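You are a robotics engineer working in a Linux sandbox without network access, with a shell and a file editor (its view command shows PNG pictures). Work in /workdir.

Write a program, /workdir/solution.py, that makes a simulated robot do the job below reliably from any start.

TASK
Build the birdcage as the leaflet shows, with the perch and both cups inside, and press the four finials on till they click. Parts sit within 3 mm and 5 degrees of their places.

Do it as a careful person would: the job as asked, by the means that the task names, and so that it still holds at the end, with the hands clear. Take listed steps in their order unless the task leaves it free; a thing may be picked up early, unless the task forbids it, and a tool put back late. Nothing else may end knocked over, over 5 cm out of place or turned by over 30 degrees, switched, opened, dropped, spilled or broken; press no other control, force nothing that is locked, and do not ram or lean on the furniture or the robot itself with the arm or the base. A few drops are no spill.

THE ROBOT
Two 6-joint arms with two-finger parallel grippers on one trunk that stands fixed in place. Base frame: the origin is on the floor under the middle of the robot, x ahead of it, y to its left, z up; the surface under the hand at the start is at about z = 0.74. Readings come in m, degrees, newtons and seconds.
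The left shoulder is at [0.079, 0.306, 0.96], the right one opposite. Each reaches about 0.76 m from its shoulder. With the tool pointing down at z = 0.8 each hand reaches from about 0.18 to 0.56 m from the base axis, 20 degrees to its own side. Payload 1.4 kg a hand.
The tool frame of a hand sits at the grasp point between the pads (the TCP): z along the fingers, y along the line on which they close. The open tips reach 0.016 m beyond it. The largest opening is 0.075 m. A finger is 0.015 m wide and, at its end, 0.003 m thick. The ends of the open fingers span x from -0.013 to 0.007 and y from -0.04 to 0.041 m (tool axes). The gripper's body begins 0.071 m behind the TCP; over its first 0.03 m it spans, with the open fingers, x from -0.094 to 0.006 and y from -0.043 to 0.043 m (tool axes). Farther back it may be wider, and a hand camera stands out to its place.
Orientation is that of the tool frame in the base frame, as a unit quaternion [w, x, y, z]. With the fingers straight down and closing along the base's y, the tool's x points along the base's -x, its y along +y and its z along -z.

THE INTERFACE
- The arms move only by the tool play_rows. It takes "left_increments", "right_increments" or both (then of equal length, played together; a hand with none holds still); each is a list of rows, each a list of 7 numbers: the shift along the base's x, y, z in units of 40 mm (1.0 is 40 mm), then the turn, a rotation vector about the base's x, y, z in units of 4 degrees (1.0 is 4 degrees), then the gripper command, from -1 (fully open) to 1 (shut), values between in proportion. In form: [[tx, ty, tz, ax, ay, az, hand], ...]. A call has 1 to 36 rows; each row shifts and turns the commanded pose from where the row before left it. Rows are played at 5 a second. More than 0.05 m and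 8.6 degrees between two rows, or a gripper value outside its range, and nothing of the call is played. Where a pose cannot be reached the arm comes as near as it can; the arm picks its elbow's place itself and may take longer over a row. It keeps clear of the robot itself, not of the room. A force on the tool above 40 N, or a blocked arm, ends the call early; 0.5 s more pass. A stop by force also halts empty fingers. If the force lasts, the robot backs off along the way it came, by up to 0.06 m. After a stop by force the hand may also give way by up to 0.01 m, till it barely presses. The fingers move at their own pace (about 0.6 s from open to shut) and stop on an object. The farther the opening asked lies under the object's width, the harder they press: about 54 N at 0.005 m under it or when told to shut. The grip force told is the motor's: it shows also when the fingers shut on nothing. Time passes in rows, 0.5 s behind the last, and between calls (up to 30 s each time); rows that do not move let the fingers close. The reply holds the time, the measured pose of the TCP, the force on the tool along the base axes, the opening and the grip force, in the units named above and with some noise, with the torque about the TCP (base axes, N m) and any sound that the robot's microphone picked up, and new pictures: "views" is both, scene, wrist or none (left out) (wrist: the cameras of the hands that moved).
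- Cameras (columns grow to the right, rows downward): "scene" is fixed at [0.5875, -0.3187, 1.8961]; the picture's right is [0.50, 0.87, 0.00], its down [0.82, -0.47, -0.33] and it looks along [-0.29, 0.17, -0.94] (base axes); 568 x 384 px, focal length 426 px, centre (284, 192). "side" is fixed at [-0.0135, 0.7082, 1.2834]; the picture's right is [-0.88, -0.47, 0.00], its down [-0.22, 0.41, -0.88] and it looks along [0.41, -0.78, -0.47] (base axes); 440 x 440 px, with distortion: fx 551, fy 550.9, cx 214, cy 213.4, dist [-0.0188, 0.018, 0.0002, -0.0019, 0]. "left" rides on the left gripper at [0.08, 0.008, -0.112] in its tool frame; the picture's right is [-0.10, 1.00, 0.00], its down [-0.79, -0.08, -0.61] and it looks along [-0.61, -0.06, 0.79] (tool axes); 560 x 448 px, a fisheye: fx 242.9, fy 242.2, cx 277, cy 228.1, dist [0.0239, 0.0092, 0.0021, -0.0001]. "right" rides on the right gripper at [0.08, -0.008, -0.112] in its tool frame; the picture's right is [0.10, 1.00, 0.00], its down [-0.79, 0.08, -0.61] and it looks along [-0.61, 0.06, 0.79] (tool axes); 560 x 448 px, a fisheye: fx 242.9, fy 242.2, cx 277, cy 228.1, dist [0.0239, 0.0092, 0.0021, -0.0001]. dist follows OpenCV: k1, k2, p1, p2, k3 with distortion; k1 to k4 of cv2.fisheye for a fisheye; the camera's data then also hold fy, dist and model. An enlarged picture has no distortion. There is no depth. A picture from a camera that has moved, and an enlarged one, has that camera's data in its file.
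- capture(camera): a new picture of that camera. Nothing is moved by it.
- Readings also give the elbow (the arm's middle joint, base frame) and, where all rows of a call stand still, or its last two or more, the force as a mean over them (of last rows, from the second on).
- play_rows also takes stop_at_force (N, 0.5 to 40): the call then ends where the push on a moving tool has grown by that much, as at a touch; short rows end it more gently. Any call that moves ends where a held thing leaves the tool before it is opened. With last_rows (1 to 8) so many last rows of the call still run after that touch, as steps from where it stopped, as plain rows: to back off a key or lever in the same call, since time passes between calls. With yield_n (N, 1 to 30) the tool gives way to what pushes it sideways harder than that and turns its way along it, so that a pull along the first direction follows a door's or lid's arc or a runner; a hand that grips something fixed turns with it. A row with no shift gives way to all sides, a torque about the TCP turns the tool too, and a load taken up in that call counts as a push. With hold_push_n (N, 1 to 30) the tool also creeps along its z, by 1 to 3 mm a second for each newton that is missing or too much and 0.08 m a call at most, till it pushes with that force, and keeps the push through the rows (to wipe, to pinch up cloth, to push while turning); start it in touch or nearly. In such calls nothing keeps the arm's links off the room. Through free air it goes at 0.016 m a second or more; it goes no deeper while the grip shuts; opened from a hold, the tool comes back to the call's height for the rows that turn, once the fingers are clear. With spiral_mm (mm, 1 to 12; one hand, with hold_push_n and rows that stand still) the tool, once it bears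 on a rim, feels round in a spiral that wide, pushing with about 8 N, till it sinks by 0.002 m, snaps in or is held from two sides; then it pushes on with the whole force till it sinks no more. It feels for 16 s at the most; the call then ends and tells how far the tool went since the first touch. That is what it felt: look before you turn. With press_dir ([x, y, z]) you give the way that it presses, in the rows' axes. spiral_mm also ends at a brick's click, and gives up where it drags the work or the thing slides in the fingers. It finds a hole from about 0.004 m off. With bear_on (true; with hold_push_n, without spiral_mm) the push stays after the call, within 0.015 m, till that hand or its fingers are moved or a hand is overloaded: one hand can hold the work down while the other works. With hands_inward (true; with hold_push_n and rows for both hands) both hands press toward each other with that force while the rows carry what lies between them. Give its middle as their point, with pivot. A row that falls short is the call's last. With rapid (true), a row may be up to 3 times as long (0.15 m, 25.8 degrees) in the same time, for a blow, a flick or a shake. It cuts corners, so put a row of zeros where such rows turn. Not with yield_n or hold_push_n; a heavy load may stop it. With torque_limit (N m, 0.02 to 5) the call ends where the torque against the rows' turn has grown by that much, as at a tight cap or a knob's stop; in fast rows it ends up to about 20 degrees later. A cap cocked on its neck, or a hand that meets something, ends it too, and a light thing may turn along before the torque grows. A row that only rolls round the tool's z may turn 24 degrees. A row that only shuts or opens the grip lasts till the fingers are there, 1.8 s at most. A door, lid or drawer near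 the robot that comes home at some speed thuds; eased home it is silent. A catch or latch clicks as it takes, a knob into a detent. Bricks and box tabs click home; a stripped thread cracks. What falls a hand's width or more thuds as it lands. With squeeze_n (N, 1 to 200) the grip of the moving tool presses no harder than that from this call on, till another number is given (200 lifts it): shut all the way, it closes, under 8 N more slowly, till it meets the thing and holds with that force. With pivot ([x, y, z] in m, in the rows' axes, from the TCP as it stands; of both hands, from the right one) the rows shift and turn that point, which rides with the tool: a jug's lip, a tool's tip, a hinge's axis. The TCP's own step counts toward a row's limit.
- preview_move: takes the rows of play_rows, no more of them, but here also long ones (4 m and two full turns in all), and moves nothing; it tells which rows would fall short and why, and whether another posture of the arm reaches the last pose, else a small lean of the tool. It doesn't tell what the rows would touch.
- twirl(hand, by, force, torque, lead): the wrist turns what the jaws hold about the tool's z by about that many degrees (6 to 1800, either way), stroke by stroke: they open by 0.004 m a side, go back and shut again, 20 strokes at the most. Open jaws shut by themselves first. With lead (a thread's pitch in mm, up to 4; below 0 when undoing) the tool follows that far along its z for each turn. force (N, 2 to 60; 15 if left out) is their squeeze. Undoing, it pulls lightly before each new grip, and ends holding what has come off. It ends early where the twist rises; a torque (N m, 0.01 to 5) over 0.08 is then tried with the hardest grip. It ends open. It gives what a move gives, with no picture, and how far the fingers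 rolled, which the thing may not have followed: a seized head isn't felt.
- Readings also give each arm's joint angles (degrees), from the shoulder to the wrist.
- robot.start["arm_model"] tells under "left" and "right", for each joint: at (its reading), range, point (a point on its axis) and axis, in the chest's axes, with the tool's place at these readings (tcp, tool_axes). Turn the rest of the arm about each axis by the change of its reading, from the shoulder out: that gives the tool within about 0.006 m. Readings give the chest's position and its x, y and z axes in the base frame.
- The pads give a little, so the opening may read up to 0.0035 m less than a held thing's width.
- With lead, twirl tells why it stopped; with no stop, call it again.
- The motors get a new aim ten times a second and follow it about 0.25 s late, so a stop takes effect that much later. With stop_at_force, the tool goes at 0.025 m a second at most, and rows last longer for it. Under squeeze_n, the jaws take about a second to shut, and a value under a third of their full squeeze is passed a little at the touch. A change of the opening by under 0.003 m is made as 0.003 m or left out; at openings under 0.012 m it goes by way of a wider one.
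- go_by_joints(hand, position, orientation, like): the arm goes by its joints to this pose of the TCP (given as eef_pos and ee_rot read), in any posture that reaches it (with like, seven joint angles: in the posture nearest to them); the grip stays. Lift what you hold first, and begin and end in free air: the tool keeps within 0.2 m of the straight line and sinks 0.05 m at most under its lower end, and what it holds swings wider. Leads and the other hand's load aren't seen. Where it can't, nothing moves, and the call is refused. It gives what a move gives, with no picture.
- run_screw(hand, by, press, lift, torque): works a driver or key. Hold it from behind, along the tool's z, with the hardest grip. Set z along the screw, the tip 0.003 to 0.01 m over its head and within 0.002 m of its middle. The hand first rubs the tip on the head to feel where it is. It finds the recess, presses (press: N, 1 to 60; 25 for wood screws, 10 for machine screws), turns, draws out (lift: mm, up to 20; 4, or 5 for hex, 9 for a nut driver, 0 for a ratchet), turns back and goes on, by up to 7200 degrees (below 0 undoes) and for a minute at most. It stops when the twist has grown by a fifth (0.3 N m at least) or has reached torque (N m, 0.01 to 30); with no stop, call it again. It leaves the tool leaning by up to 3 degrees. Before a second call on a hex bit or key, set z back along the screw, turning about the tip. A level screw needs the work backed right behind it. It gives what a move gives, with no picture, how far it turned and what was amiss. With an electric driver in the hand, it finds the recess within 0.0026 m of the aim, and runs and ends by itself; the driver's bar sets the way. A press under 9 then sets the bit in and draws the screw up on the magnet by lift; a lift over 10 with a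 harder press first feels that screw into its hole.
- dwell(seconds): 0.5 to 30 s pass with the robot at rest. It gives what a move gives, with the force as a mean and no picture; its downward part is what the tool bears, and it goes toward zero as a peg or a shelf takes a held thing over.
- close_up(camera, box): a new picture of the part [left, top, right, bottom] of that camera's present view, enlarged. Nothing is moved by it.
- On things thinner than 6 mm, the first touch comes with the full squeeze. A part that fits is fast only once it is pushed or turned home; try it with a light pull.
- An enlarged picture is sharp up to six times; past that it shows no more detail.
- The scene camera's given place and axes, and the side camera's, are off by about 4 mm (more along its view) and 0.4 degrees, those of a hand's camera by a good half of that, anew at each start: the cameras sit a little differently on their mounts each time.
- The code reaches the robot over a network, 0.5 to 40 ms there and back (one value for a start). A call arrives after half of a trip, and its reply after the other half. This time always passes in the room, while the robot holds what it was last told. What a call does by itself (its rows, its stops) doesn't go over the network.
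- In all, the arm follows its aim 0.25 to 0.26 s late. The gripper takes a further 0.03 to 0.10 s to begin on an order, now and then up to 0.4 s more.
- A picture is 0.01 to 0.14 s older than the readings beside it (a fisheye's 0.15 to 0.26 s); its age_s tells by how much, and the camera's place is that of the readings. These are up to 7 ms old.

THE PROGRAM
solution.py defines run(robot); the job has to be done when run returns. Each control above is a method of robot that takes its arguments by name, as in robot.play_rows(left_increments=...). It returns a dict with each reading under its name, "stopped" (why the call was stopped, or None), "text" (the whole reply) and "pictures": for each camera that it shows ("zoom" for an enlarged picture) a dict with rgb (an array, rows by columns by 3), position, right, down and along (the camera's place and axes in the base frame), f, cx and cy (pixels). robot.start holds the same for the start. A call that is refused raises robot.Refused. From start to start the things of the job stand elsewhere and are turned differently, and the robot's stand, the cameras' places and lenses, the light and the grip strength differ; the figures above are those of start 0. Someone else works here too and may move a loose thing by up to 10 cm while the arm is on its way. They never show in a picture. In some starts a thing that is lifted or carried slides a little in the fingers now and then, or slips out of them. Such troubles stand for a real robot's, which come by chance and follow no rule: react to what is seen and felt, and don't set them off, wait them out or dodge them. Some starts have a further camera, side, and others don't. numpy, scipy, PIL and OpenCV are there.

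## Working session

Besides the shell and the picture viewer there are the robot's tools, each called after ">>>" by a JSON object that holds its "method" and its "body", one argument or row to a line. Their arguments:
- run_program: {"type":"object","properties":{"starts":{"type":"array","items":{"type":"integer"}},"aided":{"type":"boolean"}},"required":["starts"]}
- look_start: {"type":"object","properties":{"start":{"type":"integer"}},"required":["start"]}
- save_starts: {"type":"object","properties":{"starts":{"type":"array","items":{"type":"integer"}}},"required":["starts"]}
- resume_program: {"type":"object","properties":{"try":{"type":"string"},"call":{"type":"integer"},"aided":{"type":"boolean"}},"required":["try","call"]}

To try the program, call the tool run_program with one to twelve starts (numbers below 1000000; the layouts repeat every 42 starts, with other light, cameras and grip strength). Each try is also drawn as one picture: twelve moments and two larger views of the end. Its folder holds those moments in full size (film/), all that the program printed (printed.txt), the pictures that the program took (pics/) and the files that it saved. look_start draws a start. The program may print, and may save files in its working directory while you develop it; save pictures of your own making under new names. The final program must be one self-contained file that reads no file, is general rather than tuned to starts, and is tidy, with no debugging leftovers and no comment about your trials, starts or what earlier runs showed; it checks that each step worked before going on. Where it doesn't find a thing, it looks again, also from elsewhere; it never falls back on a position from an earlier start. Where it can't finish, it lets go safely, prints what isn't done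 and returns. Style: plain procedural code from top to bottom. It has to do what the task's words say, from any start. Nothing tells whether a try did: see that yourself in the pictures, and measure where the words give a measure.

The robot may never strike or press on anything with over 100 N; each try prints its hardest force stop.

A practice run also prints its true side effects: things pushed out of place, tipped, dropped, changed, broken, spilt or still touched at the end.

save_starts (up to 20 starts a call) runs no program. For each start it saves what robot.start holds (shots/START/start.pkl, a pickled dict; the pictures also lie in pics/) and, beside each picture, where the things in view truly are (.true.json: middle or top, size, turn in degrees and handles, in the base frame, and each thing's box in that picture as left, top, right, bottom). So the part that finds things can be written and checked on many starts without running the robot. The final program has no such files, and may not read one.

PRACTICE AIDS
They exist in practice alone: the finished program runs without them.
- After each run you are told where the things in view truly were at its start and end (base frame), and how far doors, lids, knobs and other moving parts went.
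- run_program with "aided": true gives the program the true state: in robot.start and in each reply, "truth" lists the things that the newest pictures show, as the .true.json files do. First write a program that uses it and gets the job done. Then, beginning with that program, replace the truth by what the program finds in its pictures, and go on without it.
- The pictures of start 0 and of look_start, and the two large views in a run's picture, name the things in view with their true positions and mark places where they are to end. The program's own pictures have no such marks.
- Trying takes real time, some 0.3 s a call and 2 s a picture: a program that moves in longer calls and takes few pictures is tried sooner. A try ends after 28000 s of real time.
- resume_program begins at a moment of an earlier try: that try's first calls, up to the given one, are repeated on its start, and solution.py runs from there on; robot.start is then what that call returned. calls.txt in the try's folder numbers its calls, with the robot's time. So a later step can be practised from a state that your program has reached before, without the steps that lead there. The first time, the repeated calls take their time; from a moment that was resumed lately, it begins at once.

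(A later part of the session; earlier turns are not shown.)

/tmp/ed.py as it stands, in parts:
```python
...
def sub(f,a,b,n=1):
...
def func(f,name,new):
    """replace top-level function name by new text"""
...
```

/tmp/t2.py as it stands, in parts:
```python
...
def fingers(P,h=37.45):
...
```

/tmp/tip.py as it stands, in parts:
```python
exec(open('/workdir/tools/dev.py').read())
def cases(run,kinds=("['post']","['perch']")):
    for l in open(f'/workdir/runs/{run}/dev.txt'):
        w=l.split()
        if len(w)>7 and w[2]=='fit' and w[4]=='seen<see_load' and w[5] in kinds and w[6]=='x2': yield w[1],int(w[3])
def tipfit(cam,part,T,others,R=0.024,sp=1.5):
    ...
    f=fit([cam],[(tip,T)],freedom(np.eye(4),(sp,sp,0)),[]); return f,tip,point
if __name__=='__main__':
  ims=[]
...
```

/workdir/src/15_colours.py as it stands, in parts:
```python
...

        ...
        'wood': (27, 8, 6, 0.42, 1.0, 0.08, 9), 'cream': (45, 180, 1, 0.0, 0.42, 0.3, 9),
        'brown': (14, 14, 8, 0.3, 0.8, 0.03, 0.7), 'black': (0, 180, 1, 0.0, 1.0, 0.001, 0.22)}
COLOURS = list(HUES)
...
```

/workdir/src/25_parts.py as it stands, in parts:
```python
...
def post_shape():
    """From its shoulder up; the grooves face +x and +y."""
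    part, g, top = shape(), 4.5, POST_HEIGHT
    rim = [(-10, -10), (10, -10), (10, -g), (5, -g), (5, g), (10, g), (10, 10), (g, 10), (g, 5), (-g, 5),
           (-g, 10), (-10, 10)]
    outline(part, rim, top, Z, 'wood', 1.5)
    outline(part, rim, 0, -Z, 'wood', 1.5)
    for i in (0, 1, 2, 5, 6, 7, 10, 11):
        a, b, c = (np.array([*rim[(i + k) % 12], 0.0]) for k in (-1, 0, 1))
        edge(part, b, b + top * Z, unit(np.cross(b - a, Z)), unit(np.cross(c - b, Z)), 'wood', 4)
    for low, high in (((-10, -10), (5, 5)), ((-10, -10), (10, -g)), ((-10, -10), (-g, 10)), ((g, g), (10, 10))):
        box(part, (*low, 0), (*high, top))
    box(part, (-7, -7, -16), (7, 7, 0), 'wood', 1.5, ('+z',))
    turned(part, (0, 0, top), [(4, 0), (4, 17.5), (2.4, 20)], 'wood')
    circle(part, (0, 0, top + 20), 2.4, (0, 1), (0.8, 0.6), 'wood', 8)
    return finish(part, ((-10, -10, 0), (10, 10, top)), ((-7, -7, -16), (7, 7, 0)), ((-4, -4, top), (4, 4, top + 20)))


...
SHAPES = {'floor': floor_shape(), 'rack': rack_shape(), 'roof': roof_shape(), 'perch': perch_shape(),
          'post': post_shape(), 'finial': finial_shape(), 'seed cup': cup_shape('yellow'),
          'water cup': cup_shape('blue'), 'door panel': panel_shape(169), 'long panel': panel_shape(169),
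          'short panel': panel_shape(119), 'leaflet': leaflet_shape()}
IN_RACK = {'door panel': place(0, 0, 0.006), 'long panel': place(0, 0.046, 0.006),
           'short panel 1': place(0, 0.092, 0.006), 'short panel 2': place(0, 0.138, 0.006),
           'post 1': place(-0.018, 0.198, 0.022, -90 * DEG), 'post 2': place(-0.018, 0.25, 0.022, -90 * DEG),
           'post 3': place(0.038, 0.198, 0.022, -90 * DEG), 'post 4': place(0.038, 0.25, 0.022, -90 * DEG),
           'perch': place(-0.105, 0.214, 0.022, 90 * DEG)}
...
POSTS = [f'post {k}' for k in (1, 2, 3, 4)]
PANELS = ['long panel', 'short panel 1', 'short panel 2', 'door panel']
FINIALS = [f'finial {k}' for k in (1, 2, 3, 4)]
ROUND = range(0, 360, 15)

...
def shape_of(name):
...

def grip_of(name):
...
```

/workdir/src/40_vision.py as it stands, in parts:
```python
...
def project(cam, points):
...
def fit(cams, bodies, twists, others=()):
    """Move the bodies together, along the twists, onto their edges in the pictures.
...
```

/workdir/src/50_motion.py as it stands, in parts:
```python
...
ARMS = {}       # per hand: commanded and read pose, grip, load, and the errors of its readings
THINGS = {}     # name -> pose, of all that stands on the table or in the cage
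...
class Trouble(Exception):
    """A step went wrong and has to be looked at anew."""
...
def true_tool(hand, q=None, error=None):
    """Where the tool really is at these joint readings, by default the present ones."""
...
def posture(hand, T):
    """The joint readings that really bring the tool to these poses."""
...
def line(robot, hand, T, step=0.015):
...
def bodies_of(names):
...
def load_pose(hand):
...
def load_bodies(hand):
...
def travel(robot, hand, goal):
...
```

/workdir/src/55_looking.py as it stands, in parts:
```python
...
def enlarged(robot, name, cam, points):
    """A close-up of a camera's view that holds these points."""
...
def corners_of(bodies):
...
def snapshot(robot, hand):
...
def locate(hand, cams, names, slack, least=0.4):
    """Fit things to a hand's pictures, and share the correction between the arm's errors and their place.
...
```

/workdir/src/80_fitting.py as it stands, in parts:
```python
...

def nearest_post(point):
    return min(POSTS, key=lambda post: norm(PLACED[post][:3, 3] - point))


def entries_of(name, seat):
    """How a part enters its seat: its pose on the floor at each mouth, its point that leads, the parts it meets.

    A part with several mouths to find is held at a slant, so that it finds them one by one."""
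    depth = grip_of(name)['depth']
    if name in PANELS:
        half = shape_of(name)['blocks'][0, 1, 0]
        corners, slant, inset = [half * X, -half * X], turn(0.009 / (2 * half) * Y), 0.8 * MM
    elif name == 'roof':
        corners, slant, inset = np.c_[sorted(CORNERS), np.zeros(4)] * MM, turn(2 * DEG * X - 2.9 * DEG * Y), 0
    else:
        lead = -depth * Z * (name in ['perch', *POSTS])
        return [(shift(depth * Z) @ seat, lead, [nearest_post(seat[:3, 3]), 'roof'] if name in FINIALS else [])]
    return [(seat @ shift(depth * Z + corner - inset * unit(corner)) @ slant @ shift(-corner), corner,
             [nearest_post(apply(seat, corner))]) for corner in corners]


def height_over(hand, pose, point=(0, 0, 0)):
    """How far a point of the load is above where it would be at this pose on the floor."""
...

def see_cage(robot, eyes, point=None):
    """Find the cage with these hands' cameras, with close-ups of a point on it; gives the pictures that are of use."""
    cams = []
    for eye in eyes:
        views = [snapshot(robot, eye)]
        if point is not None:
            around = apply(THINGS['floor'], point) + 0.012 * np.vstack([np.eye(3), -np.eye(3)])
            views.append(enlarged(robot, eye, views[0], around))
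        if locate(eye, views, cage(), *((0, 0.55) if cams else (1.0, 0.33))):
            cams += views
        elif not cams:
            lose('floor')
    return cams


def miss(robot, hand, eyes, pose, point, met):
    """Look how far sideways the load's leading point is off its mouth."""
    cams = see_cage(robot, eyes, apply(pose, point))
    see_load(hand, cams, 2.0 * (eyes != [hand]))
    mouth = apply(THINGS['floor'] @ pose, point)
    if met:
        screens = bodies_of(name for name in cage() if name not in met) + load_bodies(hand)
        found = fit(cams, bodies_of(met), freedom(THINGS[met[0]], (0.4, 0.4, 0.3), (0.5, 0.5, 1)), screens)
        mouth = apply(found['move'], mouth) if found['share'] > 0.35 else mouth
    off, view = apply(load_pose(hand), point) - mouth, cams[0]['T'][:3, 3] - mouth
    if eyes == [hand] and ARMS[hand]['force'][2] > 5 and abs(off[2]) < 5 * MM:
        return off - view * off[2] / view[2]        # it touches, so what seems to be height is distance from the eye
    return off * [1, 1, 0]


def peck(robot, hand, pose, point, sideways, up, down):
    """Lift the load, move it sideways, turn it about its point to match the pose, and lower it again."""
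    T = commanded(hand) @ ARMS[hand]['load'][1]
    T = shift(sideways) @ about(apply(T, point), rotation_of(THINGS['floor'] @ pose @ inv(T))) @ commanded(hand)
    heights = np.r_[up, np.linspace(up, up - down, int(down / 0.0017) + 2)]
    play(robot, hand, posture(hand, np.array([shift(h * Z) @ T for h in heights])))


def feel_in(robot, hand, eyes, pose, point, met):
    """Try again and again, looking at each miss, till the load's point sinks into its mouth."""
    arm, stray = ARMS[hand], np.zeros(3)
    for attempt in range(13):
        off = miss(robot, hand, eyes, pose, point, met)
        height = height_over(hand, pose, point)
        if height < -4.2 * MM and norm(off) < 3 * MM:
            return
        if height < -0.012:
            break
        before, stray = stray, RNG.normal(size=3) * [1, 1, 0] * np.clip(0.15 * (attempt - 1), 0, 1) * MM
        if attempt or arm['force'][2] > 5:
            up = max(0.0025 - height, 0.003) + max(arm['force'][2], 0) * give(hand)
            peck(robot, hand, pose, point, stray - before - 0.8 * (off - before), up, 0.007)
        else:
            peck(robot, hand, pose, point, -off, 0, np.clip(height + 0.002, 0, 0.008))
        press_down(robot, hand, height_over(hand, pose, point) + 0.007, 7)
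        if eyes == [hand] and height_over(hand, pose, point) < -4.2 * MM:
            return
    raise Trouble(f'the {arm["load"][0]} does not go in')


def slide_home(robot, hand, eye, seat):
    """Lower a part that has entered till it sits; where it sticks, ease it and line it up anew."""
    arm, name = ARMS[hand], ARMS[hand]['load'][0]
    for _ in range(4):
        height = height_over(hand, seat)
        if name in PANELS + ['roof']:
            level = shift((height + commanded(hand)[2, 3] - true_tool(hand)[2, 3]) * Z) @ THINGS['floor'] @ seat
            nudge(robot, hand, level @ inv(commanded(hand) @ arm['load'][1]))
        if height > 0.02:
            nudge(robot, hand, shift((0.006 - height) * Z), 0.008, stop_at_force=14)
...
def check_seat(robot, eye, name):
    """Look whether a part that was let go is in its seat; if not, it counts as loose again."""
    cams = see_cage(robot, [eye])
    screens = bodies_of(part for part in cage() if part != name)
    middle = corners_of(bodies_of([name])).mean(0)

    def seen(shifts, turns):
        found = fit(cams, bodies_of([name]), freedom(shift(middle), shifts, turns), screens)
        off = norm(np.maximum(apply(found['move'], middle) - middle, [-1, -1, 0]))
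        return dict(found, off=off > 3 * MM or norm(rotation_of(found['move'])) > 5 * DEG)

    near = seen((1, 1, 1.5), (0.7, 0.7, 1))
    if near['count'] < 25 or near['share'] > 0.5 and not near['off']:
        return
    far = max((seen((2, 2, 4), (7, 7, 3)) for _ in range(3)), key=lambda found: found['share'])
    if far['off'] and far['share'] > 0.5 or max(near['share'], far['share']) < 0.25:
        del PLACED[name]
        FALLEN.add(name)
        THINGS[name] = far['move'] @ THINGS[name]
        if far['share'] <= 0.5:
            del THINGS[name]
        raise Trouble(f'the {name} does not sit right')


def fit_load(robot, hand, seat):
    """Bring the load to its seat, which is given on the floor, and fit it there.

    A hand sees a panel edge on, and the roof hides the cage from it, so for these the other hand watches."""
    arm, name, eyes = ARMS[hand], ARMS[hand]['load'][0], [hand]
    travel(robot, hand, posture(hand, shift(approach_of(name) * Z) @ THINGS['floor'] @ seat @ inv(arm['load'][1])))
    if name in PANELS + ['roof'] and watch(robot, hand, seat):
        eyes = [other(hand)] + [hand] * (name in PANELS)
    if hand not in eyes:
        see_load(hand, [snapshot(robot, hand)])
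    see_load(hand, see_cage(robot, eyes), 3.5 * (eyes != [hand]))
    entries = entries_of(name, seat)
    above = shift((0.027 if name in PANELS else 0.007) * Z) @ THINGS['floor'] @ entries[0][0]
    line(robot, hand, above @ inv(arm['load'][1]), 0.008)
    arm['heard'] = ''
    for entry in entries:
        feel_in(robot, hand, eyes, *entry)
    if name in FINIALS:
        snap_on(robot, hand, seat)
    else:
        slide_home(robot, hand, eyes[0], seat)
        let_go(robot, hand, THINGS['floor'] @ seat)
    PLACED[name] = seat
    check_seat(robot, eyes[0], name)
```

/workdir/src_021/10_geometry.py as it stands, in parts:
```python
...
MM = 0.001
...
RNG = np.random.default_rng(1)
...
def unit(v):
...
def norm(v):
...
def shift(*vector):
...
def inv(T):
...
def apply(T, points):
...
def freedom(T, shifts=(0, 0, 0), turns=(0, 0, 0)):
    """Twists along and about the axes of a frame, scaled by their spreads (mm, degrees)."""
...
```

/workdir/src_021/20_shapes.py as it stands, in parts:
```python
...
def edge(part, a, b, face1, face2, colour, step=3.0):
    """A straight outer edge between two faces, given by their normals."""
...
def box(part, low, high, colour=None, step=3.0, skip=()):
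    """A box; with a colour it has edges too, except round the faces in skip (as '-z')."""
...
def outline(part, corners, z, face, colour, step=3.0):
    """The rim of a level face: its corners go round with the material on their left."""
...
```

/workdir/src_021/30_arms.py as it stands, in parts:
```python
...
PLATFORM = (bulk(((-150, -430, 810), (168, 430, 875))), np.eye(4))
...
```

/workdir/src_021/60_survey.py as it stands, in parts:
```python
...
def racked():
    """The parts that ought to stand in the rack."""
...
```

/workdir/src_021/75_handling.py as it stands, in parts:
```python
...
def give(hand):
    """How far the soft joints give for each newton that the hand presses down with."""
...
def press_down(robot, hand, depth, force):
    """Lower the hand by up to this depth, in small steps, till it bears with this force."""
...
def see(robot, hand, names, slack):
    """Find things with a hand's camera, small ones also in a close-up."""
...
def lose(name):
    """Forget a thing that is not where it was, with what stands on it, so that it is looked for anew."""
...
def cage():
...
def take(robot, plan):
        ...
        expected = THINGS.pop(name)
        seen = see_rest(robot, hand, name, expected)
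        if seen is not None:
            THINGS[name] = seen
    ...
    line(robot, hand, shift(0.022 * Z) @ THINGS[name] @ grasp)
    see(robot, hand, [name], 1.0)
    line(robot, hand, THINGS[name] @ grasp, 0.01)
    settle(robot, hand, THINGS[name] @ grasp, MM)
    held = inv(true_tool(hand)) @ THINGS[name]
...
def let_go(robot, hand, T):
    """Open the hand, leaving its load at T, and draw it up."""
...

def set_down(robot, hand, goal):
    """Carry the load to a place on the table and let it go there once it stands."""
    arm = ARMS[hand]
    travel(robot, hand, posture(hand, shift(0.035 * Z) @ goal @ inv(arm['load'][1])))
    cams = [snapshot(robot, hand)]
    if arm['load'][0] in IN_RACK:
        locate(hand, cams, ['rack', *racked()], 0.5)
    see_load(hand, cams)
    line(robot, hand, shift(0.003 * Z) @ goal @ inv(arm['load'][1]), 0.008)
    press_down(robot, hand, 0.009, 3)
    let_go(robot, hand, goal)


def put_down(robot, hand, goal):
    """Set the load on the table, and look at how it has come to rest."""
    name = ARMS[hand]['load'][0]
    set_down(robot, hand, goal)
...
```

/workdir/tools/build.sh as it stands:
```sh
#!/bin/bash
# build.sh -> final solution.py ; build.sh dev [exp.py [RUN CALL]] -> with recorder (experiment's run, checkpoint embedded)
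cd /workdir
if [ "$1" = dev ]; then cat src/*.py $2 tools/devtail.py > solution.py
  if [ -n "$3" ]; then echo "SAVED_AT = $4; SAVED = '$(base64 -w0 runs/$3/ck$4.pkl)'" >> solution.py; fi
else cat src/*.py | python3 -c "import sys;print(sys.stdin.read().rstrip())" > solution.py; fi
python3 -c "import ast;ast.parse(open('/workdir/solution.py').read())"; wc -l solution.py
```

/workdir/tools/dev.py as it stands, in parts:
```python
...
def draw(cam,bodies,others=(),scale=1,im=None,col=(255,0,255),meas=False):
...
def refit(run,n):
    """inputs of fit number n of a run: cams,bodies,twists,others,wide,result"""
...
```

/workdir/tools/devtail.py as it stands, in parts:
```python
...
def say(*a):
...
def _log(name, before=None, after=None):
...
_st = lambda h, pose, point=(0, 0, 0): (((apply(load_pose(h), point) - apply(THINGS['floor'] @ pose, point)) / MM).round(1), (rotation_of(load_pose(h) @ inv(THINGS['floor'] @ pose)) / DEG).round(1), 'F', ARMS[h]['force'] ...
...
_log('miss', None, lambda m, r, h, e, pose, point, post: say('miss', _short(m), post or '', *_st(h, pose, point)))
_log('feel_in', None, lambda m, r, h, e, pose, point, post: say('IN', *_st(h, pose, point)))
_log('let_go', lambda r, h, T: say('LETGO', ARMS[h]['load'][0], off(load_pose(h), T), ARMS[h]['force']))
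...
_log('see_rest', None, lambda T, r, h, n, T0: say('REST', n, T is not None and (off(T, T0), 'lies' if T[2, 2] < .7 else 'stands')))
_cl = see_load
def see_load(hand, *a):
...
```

View /workdir/my/a.png

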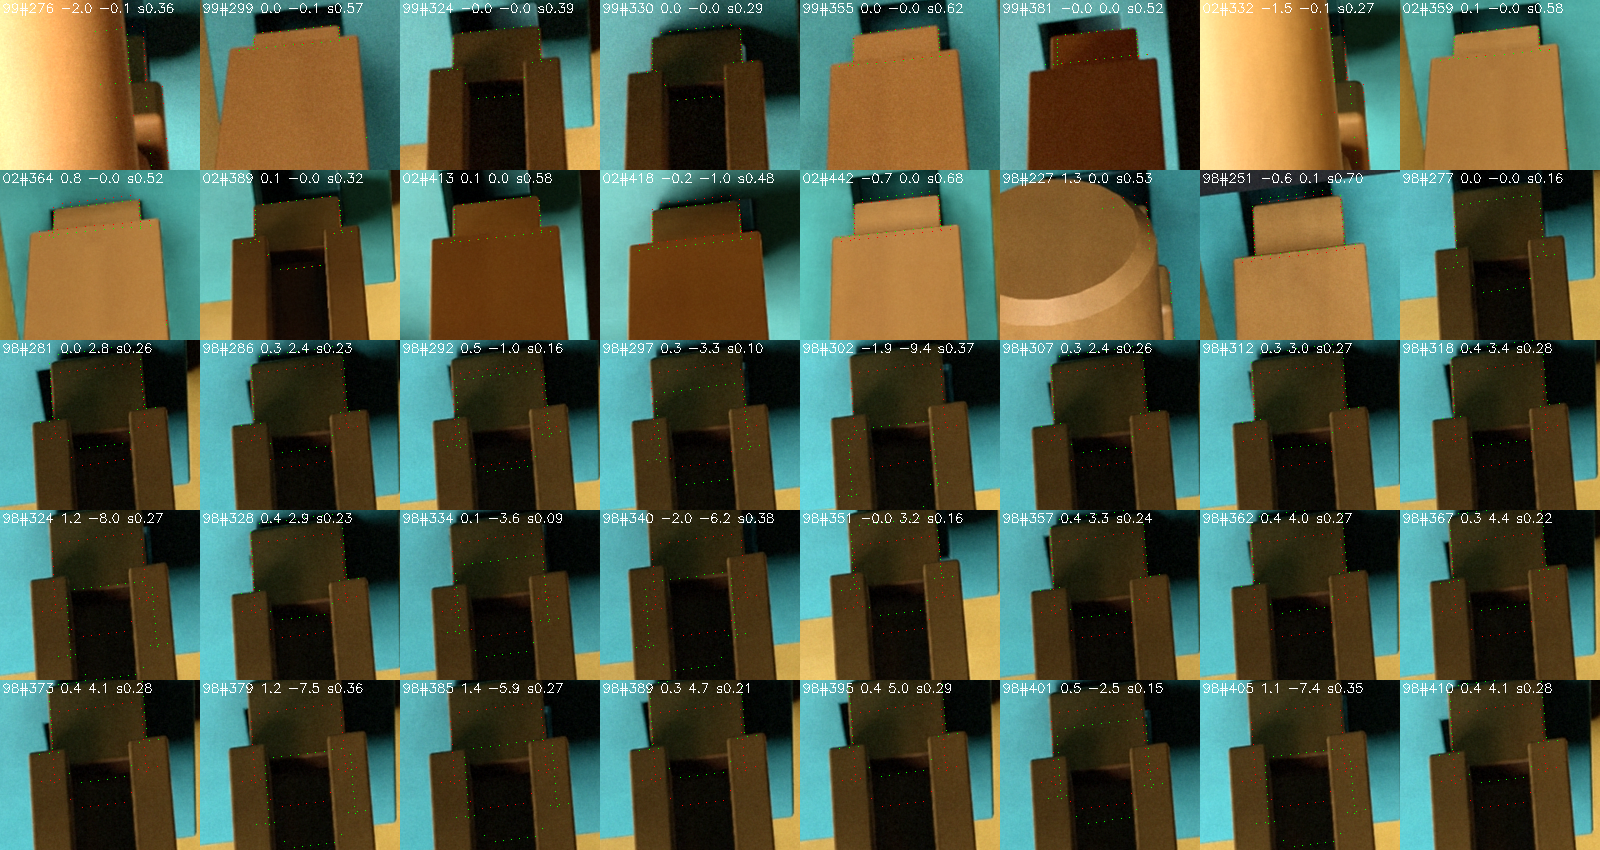

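```bash
cd /workdir; python3 - <<'E'
exec(open('/workdir/tools/ed.py').read())
sub('src/15_colours.py',"""        'brown': (14, 14, 8, 0.3, 0.8, 0.03, 0.7), 'black': (0, 180, 1, 0.0, 1.0, 0.001, 0.22)}""","""        'brown': (14, 14, 8, 0.3, 0.8, 0.03, 0.7), 'black': (0, 180, 1, 0.0, 1.0, 0.001, 0.22),
        'tenon': (50, 35, 25, 0.22, 1.0, 0.06, 9)}      # wood in the light that the teal floor throws back""")
sub('src/25_parts.py',"""    outline(part, rim, 0, -Z, 'wood', 1.5)
""","""    for i in (0, 1, 5, 6, 10, 11):
        a, b = (np.array([*rim[(i + k) % 12], 0.0]) for k in (0, 1))
        edge(part, a, b, -Z, unit(np.cross(b - a, Z)), 'tenon', 0.7)
""")
sub('src/25_parts.py',"""    box(part, (-7, -7, -16), (7, 7, 0), 'wood', 1.5, ('+z',))
""","""    box(part, (-7, -7, -16), (7, 7, 0), 'tenon', 1.5, ('+z', '-z'))
    outline(part, [(-7, -7), (7, -7), (7, 7), (-7, 7)], -16, -Z, 'tenon', 0.5)
""")
E
cat > /tmp/tip2.py <<'E'
import sys; sys.argv=['x']+sys.argv[1:]
src=open('/tmp/tip.py').read().split("if __name__")[0]; exec(src)
ims=[]; part=SHAPES['post']
for run in sys.argv[1:]:
    for k,(c,n) in enumerate(cases(run,("['post']",))):
        if len(ims)>=40: break
        cams,bodies,tw,others,_,f=refit(run,n); T0=bodies[0][1]
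        others=[(p,shift(-3*MM*Z)@T if len(p['blocks']) and abs(p['blocks'][0,1,0]-.106)<1e-6 else T) for p,T in others]
        f=fit(cams,[(part,T0)],tw,others); T=f['move']@T0
        g,tip,point=tipfit(cams[1],part,T,others)
        d=(apply(g['move']@T,point)-apply(T,point))/MM
        im=draw(cams[1],[(tip,T)],col=(0,0,255),scale=1); im=draw(cams[1],[(tip,g['move']@T)],im=im,col=(0,255,0))
        p=project(cams[1],apply(T,point)).astype(int).clip(100,460)
        im=cv2.convertScaleAbs(im[p[1]-70:p[1]+100,p[0]-100:p[0]+100],alpha=1.6); cv2.putText(im,'%s%s %.2f %.1f %.1f s%.2f'%(run[-2:],c,f['share'],d[0],d[1],g['share']),(2,12),0,.4,(255,255,255),1); ims.append(im)
ims+=[np.zeros_like(ims[0])]*(-len(ims)%8)
cv2.imwrite('/workdir/my/a.png',np.vstack([np.hstack(ims[i:i+8]) for i in range(0,len(ims),8)]))
E
python3 /tmp/tip2.py 022_start99 022_start102 022_start98
```

```text
(no output)
```

View /workdir/my/a.png

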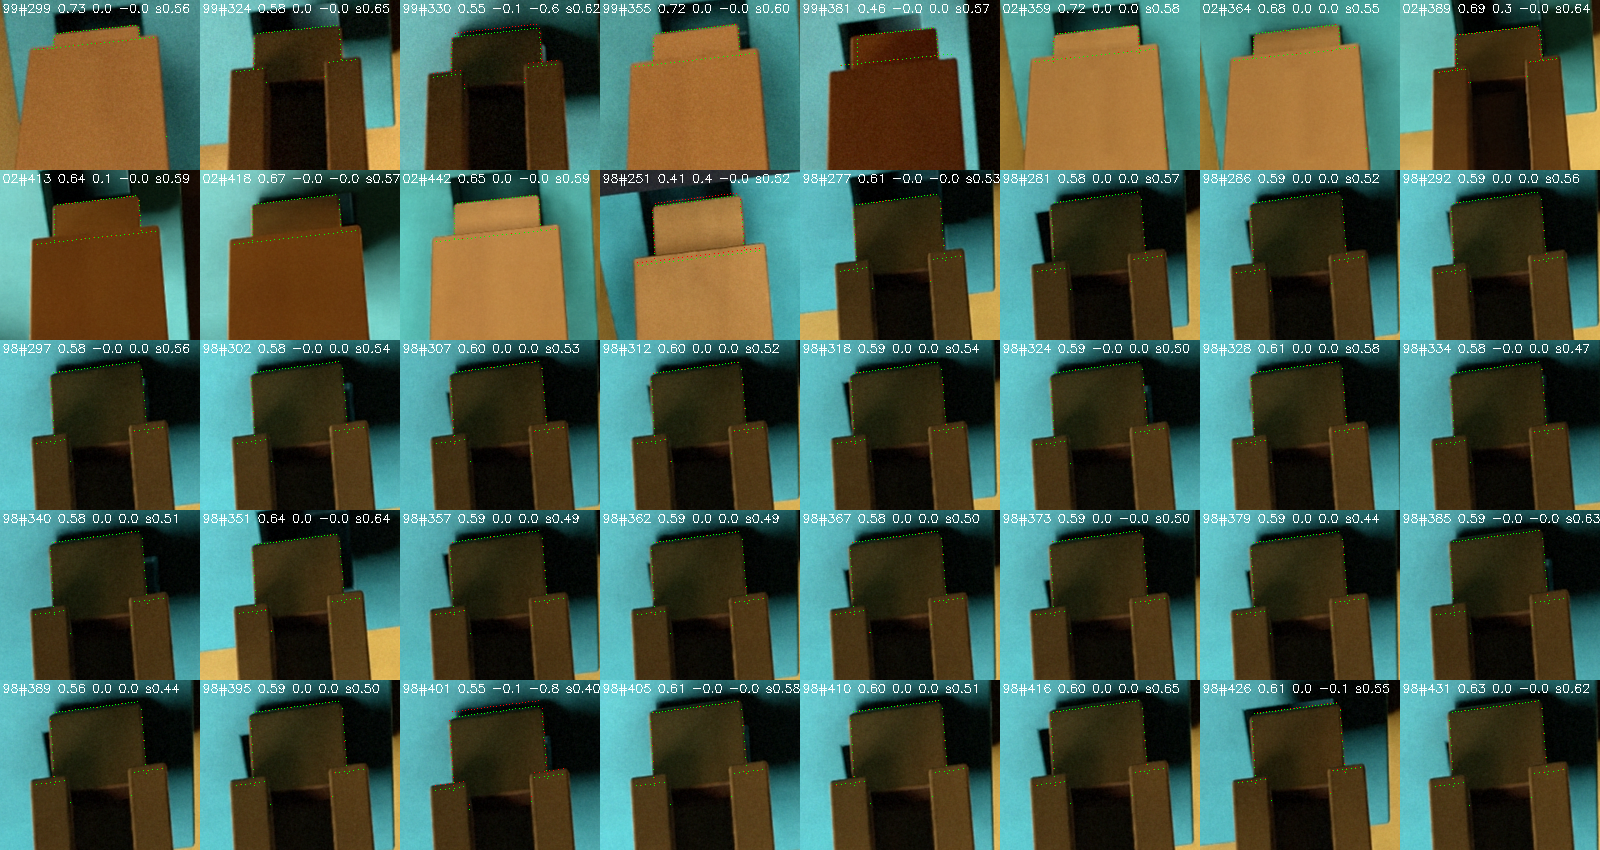

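```bash
cd /workdir; cat > /tmp/tip3.py <<'E'
src=open('/tmp/tip.py').read().split("if __name__")[0]; exec(src)
base=SHAPES['post']
data=[]
for run in ('022_start99','022_start102','022_start97','022_start98','019_start3','019_start2'):
    for c,n in list(cases(run,("['post']",)))[:6]:
        if (run,c)==('022_start99','#381'): continue
        cams,bodies,tw,others,_,f=refit(run,n)
        others=[(p,shift(-3*MM*Z)@T if len(p['blocks']) and abs(p['blocks'][0,1,0]-.106)<1e-6 else T) for p,T in others]
        data.append((cams,f['move']@bodies[0][1],tw,others))
for z in (-16,-15.5,-15,-14.5,-14):
    E=base['edges'].copy(); E[np.abs(E[:,2]+.016)<1e-6,2]=z*MM
    part=dict(base,edges=E); part['solids']=[s for s in base['solids'] if s['middle'][2]>0]
    r=[fit(cams,[(part,T)],tw,others)['share'] for cams,T,tw,others in data]
    print(z,np.mean(r).round(3),np.round(r,2)[:22])
E
python3 /tmp/tip3.py
```

```text
-16 0.633 [0.73 0.61 0.54 0.72 0.73 0.7  0.7  0.63 0.67 0.65 0.62 0.55 0.66 0.64 0.66 0.67 0.41 0.6  0.57 0.6  0.58 0.56]
-15.5 0.65 [0.76 0.62 0.52 0.74 0.76 0.72 0.72 0.65 0.68 0.73 0.62 0.53 0.67 0.65 0.66 0.68 0.39 0.63 0.61 0.62 0.63 0.6 ]
-15 0.663 [0.75 0.64 0.61 0.77 0.77 0.73 0.72 0.64 0.69 0.77 0.62 0.53 0.67 0.7  0.65 0.69 0.39 0.63 0.62 0.61 0.66 0.62]
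-14.5 0.681 [0.8  0.62 0.6  0.8  0.82 0.78 0.72 0.71 0.75 0.81 0.62 0.58 0.69 0.69 0.69 0.71 0.39 0.67 0.63 0.62 0.65 0.62]
-14 0.683 [0.79 0.6  0.61 0.8  0.8  0.8  0.75 0.7  0.77 0.73 0.62 0.6  0.73 0.72 0.72 0.73 0.39 0.68 0.6  0.59 0.62 0.63]
```

```bash
cd /workdir; sed -i 's/for z in (-16,-15.5,-15,-14.5,-14)/for z in (-14.25,-13.75,-13.25,-12.5)/' /tmp/tip3.py; python3 /tmp/tip3.py; cat > /tmp/h.py <<'E'
import re,glob,numpy as np
for f in sorted(glob.glob('/workdir/runs/0[12][1279]_*/dev.txt')):
    name=None; out=[]
    for l in open(f):
        if ' TAKE ' in l: name=l.split('TAKE ')[1].split(' left')[0].split(' right')[0]
        if 'LETGO post' in l or 'LETGO perch' in l: out.append(name[:2]+':'+re.findall(r'\[([^\]]*)\]',l)[0].split()[2])
    print(f.split('/')[-2],*out)
E
python3 /tmp/h.py
```

```text
-14.25 0.685 [0.79 0.62 0.6  0.81 0.79 0.79 0.74 0.7  0.76 0.8  0.62 0.62 0.72 0.71 0.72 0.72 0.41 0.68 0.59 0.62 0.64 0.6 ]
-13.75 0.676 [0.75 0.58 0.61 0.78 0.78 0.81 0.75 0.7  0.76 0.75 0.62 0.59 0.72 0.71 0.72 0.71 0.41 0.65 0.62 0.58 0.64 0.62]
-13.25 0.645 [0.72 0.58 0.56 0.72 0.8  0.75 0.7  0.64 0.7  0.73 0.62 0.59 0.65 0.64 0.65 0.64 0.4  0.58 0.6  0.6  0.62 0.59]
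-12.5 0.617 [0.71 0.56 0.57 0.72 0.78 0.74 0.63 0.62 0.66 0.71 0.62 0.5  0.64 0.64 0.63 0.62 0.39 0.58 0.48 0.5  0.54 0.51]
011_start11
011_start27
012_start17
012_start3
012_start31
017_start11 pe:-0.9 po:-1.1 po:-1.2 po:-1.2 po:0.7
017_start20 pe:-0.5 po:-0.7 po:-2.1 po:-1.1 po:0.4
017_start3
017_start4 pe:-0.3 po:-0.5 po:-1.7 po:-1.2 po:0.7
019_start2 pe:-0.9 po:-1.2 po:-0.5 po:-0.7 po:-1.1
019_start20 pe:-0.3 po:-0.4 po:-1.7 po:-2.9 po:-0.7
019_start3 pe:-1.2 po:-0.8 po:-4.3 po:-2.3 po:-0.9
019_start36 pe:-0.6 po:-0.9 po:-0.7 po:-2.2 po:-1.2 po:0.7
021_start36
022_start102 pe:-0.3 po:-0.8 po:-1. po:-1.1 po:1.5
022_start97 pe:-1. po:-0.7 po:0.2 po:-1.1 po:-1.5
022_start98 pe:-1.7 po:-0.5 po:-4.6 po:-0.1
022_start99 pe:-0.3 po:-0.5 po:-3.3 po:0.2 po:-1.1
```

```bash
cd /workdir; python3 - <<'E'
exec(open('/workdir/tools/ed.py').read())
sub('src/25_parts.py',"""    box(part, (-7, -7, -16), (7, 7, 0), 'tenon', 1.5, ('+z', '-z'))
    outline(part, [(-7, -7), (7, -7), (7, 7), (-7, 7)], -16, -Z, 'tenon', 0.5)
""","""    box(part, (-7, -7, -14.2), (7, 7, 0), 'tenon', 1.5, ('+z', '-z'))      # down to its chamfer
    outline(part, [(-7, -7), (7, -7), (7, 7), (-7, 7)], -14.2, -Z, 'tenon', 0.5)
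""")
sub('src/25_parts.py',"""ROUND = range""","""PEGGED = ['perch', *POSTS]       # these stand on a tenon, and topple unless it is in its hole
ROUND = range""")
func('src/75_handling.py','see','''def see(robot, hand, names, slack, least=0.4):
    """Find things with a hand's camera, small ones also in a close-up."""
    cam, points = snapshot(robot, hand), corners_of(bodies_of(names))
    cams = [cam] if np.ptp(points, axis=0).max() > 0.06 else [cam, enlarged(robot, hand, cam, points)]
    if not locate(hand, cams, names, slack, least):
        lose(names[0])
''')
sub('src/75_handling.py',"    see(robot, hand, [name], 1.0)\n","    see(robot, hand, [name], 1.0, 0.25 if name in racked() else 0.4)\n")
func('src/75_handling.py','see_load','''def see_load(hand, cams, slack=0.0, felt=False):
    """Find how the load sits between the fingers: about as it was gripped, unless it has clearly slid or swung.

    Slack (mm) is given with pictures of the other hand, which show the load better but the fingers not at all.
    Felt means that a touch has told how far it has slid."""
    arm, tool = ARMS[hand], true_tool(hand)
    name, screens = arm['load'][0], [PLATFORM] + [(part, shift(-3 * MM * Z) @ T) for part, T in bodies_of(THINGS)]
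    pad, T = tool @ shift(grip_of(name)['pad']), tool @ arm['gripped']

    def seen(drop, shifts, turns):
        twists = np.vstack([freedom(pad, np.hypot(shifts, slack), np.hypot(turns, slack / 3)),
                            freedom(T, turns=(0, 0, 3 * (name == 'roof')))])
        found = fit(cams, [(shape_of(name), shift(-drop * Z) @ T)], twists, screens)
        pose = found['move'] @ shift(-drop * Z) @ T
        possible = not drop or found['count'] > 25 and pose[2, 3] > arm['plan']['goal'][2, 3] - 5 * MM
        return found['share'] * possible, inv(tool) @ pose

    share, held = seen(0, (1, 0.4, 1), (0.5, 1, 0.5))
    if share < (0.72 if slack else 0.62):
        drops, shifts = ((0, 0), (1, 0.6, 1)) if felt else ((0.002, 0.01, 0.02), (3, 0.6, 3))
        slid = max((seen(drop, shifts, (1.2, 5, 1.2)) for drop in drops), key=lambda s: s[0])
        if slid[0] > max(share + (0.05 if slack else 0.12), 0.45):
            share, held = slid
            arm['gripped'] = held
    if share > 0.3:
        arm['load'] = (name, held)
    if share > 0.55 and (slack or name == 'roof'):
        arm['gripped'] = held
''')
func('src/75_handling.py','set_down','''def set_down(robot, hand, goal):
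    """Carry the load to a place on the table or in the rack, and let it go there once it stands."""
    arm, name = ARMS[hand], ARMS[hand]['load'][0]
    travel(robot, hand, posture(hand, shift(0.035 * Z) @ goal @ inv(arm['load'][1])))
    cams, over = [snapshot(robot, hand)], 0.02 if name in IN_RACK else 0.003
    if name in IN_RACK:
        locate(hand, cams, ['rack', *racked()], 0.5)
    see_load(hand, cams)
    for attempt in range(12 if name in IN_RACK else 1):
        stray = RNG.normal(size=3) * [1, 1, 0] * min(attempt, 2) * MM
        line(robot, hand, shift(over * Z + stray) @ goal @ inv(arm['load'][1]), 0.008)
        press_down(robot, hand, over + 0.02, 3)
        if load_pose(hand)[2, 3] < goal[2, 3] + 6 * MM:
            break
    let_go(robot, hand, goal)
''')
sub('src/80_fitting.py',"lead = -depth * Z * (name in ['perch', *POSTS])","lead = -depth * Z * (name in PEGGED)")
func('src/80_fitting.py','see_cage','''def see_cage(robot, eyes, point=None):
    """Find the cage with these hands' cameras, with close-ups of a point on it; gives the pictures."""
    cams = []
    for eye in eyes:
        views = [snapshot(robot, eye)]
        if point is not None:
            around = apply(THINGS['floor'], point) + 0.012 * np.vstack([np.eye(3), -np.eye(3)])
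            views.append(enlarged(robot, eye, views[0], around))
        if cams:
            locate(eye, views, cage(), 0, 0.45)
        elif not locate(eye, views, cage(), 1.0, 0.33):
            lose('floor')
        cams += views
    return cams


def move_load(hand, way):
    """Correct where the load is taken to be."""
    arm = ARMS[hand]
    arm['gripped'] = inv(true_tool(hand)) @ shift(way) @ load_pose(hand)
    arm['load'] = (arm['load'][0], arm['gripped'])


def feel_length(robot, hand, pose, point):
    """A tenon stands on the rim of its hole: that tells how far the load really reaches out of the fingers."""
    arm = ARMS[hand]
    see_cage(robot, [hand])
    if abs(height_over(hand, pose, point)) > 5 * MM:
        arm['load'] = (arm['load'][0], inv(arm['plan']['grasp']))
    move_load(hand, -height_over(hand, pose, point) * Z)


def touch_rim(robot, hand, pose, point):
    """Lower a tenon beside its hole till it touches."""
    off = (apply(load_pose(hand), point) - apply(THINGS['floor'] @ pose, point)) * [1, 1, 0]
    peck(robot, hand, pose, point, 6.5 * MM * true_tool(hand)[:3, 1] * [1, 1, 0] - off, 0, 0.002)
    press_down(robot, hand, 0.035, 7)
    feel_length(robot, hand, pose, point)
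''')
func('src/80_fitting.py','miss','''def miss(robot, hand, eyes, pose, point, met):
    """Look how far sideways the load's leading point is off its mouth."""
    arm, pegged = ARMS[hand], ARMS[hand]['load'][0] in PEGGED
    cams = see_cage(robot, eyes, apply(pose, point))
    mouth, felt = apply(THINGS['floor'] @ pose, point), height_over(hand, pose, point)
    see_load(hand, cams, 2.0 * (eyes != [hand]), pegged)
    view = cams[0]['T'][:3, 3] - apply(load_pose(hand), point)
    view, height = view / view[2], height_over(hand, pose, point)
    if pegged:      # the eye tells the direction of the point, and the touch its height
        move_load(hand, view * (felt - height))
    if met:
        screens = bodies_of(name for name in cage() if name not in met) + load_bodies(hand)
        found = fit(cams, bodies_of(met), freedom(THINGS[met[0]], (0.4, 0.4, 0.3), (0.5, 0.5, 1)), screens)
        mouth = apply(found['move'], mouth) if found['share'] > 0.35 else mouth
    touches = eyes == [hand] and not pegged and arm['force'][2] > 5 and abs(height) < 5 * MM
    return (apply(load_pose(hand), point) - mouth - touches * height * view) * [1, 1, 0]
''')
func('src/80_fitting.py','feel_in','''def feel_in(robot, hand, eyes, pose, point, met):
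    """Try again and again, looking at each miss, till the load's point sinks into its mouth.

    Later tries stray on purpose, along the line on which the eyes are least to be trusted."""
    arm, name, watched, stray = ARMS[hand], ARMS[hand]['load'][0], eyes != [hand], np.zeros(3)
    across = unit(true_tool(hand)[:3, 1] * [1, 1, 0])
    unsure, outward = across if watched else np.cross(across, Z), (THINGS['floor'] @ pose)[:3, :3] @ unit(point)
    for attempt, amount in enumerate((0, 0, 0, 1, -1, 2, -2, 0, 3, -3, 1.5, -1.5, 0.5)):
        off = miss(robot, hand, eyes, pose, point, met)
        short = name in PANELS and off @ outward < -3 * MM
        if height_over(hand, pose, point) < -SUNK and norm(off) < 7 * MM and not short:
            return
        if height_over(hand, pose, point) < -0.015:
            break
        up = max(0.0025 - height_over(hand, pose, point), 0.003) + max(arm['force'][2], 0) * give(hand)
        borne = attempt or arm['force'][2] > 5
        if borne and watched:       # a push on one corner bends the wrist aside, so measure with it lifted off
            peck(robot, hand, pose, point, np.zeros(3), up + 0.002, 0.002)
            off, borne = miss(robot, hand, eyes, pose, point, met), False
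        before, stray = stray, (amount * unsure + RNG.normal(size=3) * [1, 1, 0] * 0.04 * attempt) * MM
        if borne:
            peck(robot, hand, pose, point, stray - before - 0.9 * (off - before), up, 0.007)
        else:
            peck(robot, hand, pose, point, stray - off, 0, np.clip(height_over(hand, pose, point) + 0.002, 0, 0.008))
        press_down(robot, hand, height_over(hand, pose, point) + 0.007, 7)
        if not watched and height_over(hand, pose, point) < -SUNK:
            return
        if name in PEGGED and height_over(hand, pose, point) > 2.5 * MM and arm['force'][2] > 7:
            feel_length(robot, hand, pose, point)
    raise Trouble(f'the {name} does not go in')
''')
sub('src/80_fitting.py','''def nearest_post(''','''SUNK = 4.2 * MM     # a point this far under the rim has entered its mouth


def nearest_post(''')
sub('src/80_fitting.py',"""    if far['off'] and far['share'] > 0.5 or max(near['share'], far['share']) < 0.25:""","""    if far['off'] and far['share'] > 0.5 or near['share'] < 0.25 and (far['off'] or far['share'] < 0.35):""")
sub('src/80_fitting.py',"""    arm['heard'] = ''
    for entry""","""    arm['heard'] = ''
    if name in PEGGED:
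        touch_rim(robot, hand, *entries[0][:2])
    for entry""")
s=open('tools/devtail.py').read()
s=s.replace("_log('feel_in',","_log('feel_length', lambda r, h, pose, point: say('TOUCH', *_st(h, pose, point)))\n_log('feel_in',")
open('tools/devtail.py','w').write(s)
E
sed -n 70,100p tools/mock.py; tools/build.sh; python3 tools/lint.py
```

```text
LOW=[]
_log('take',lambda r,p:LOW.append('%s:%.1f'%(p['name'],p['score'])) if p['score']<(2.6 if 'fin' not in p['name'] else 1) else 0)
NT=[0]
_log('take',lambda r,p:NT.__setitem__(0,NT[0]+1))
_log('work_place',None,lambda T:LOW.append(_short(T)))
_say=say
def say(*a):
    if verbose: print(*a)
for n in [int(a) for a in sys.argv[1:] if a[0]!='-']:
    WORLD=lay(n); m=Mock(n); DEV['calls']=0; print('start',n,end=': '); LOW.clear(); run(m); print('takes',NT[0],*LOW); sys.stdout.flush()
2087 solution.py
unused top: ['run']
triple blanks 0 ends ' PLACED))\n    withdraw(robot)\n'
```

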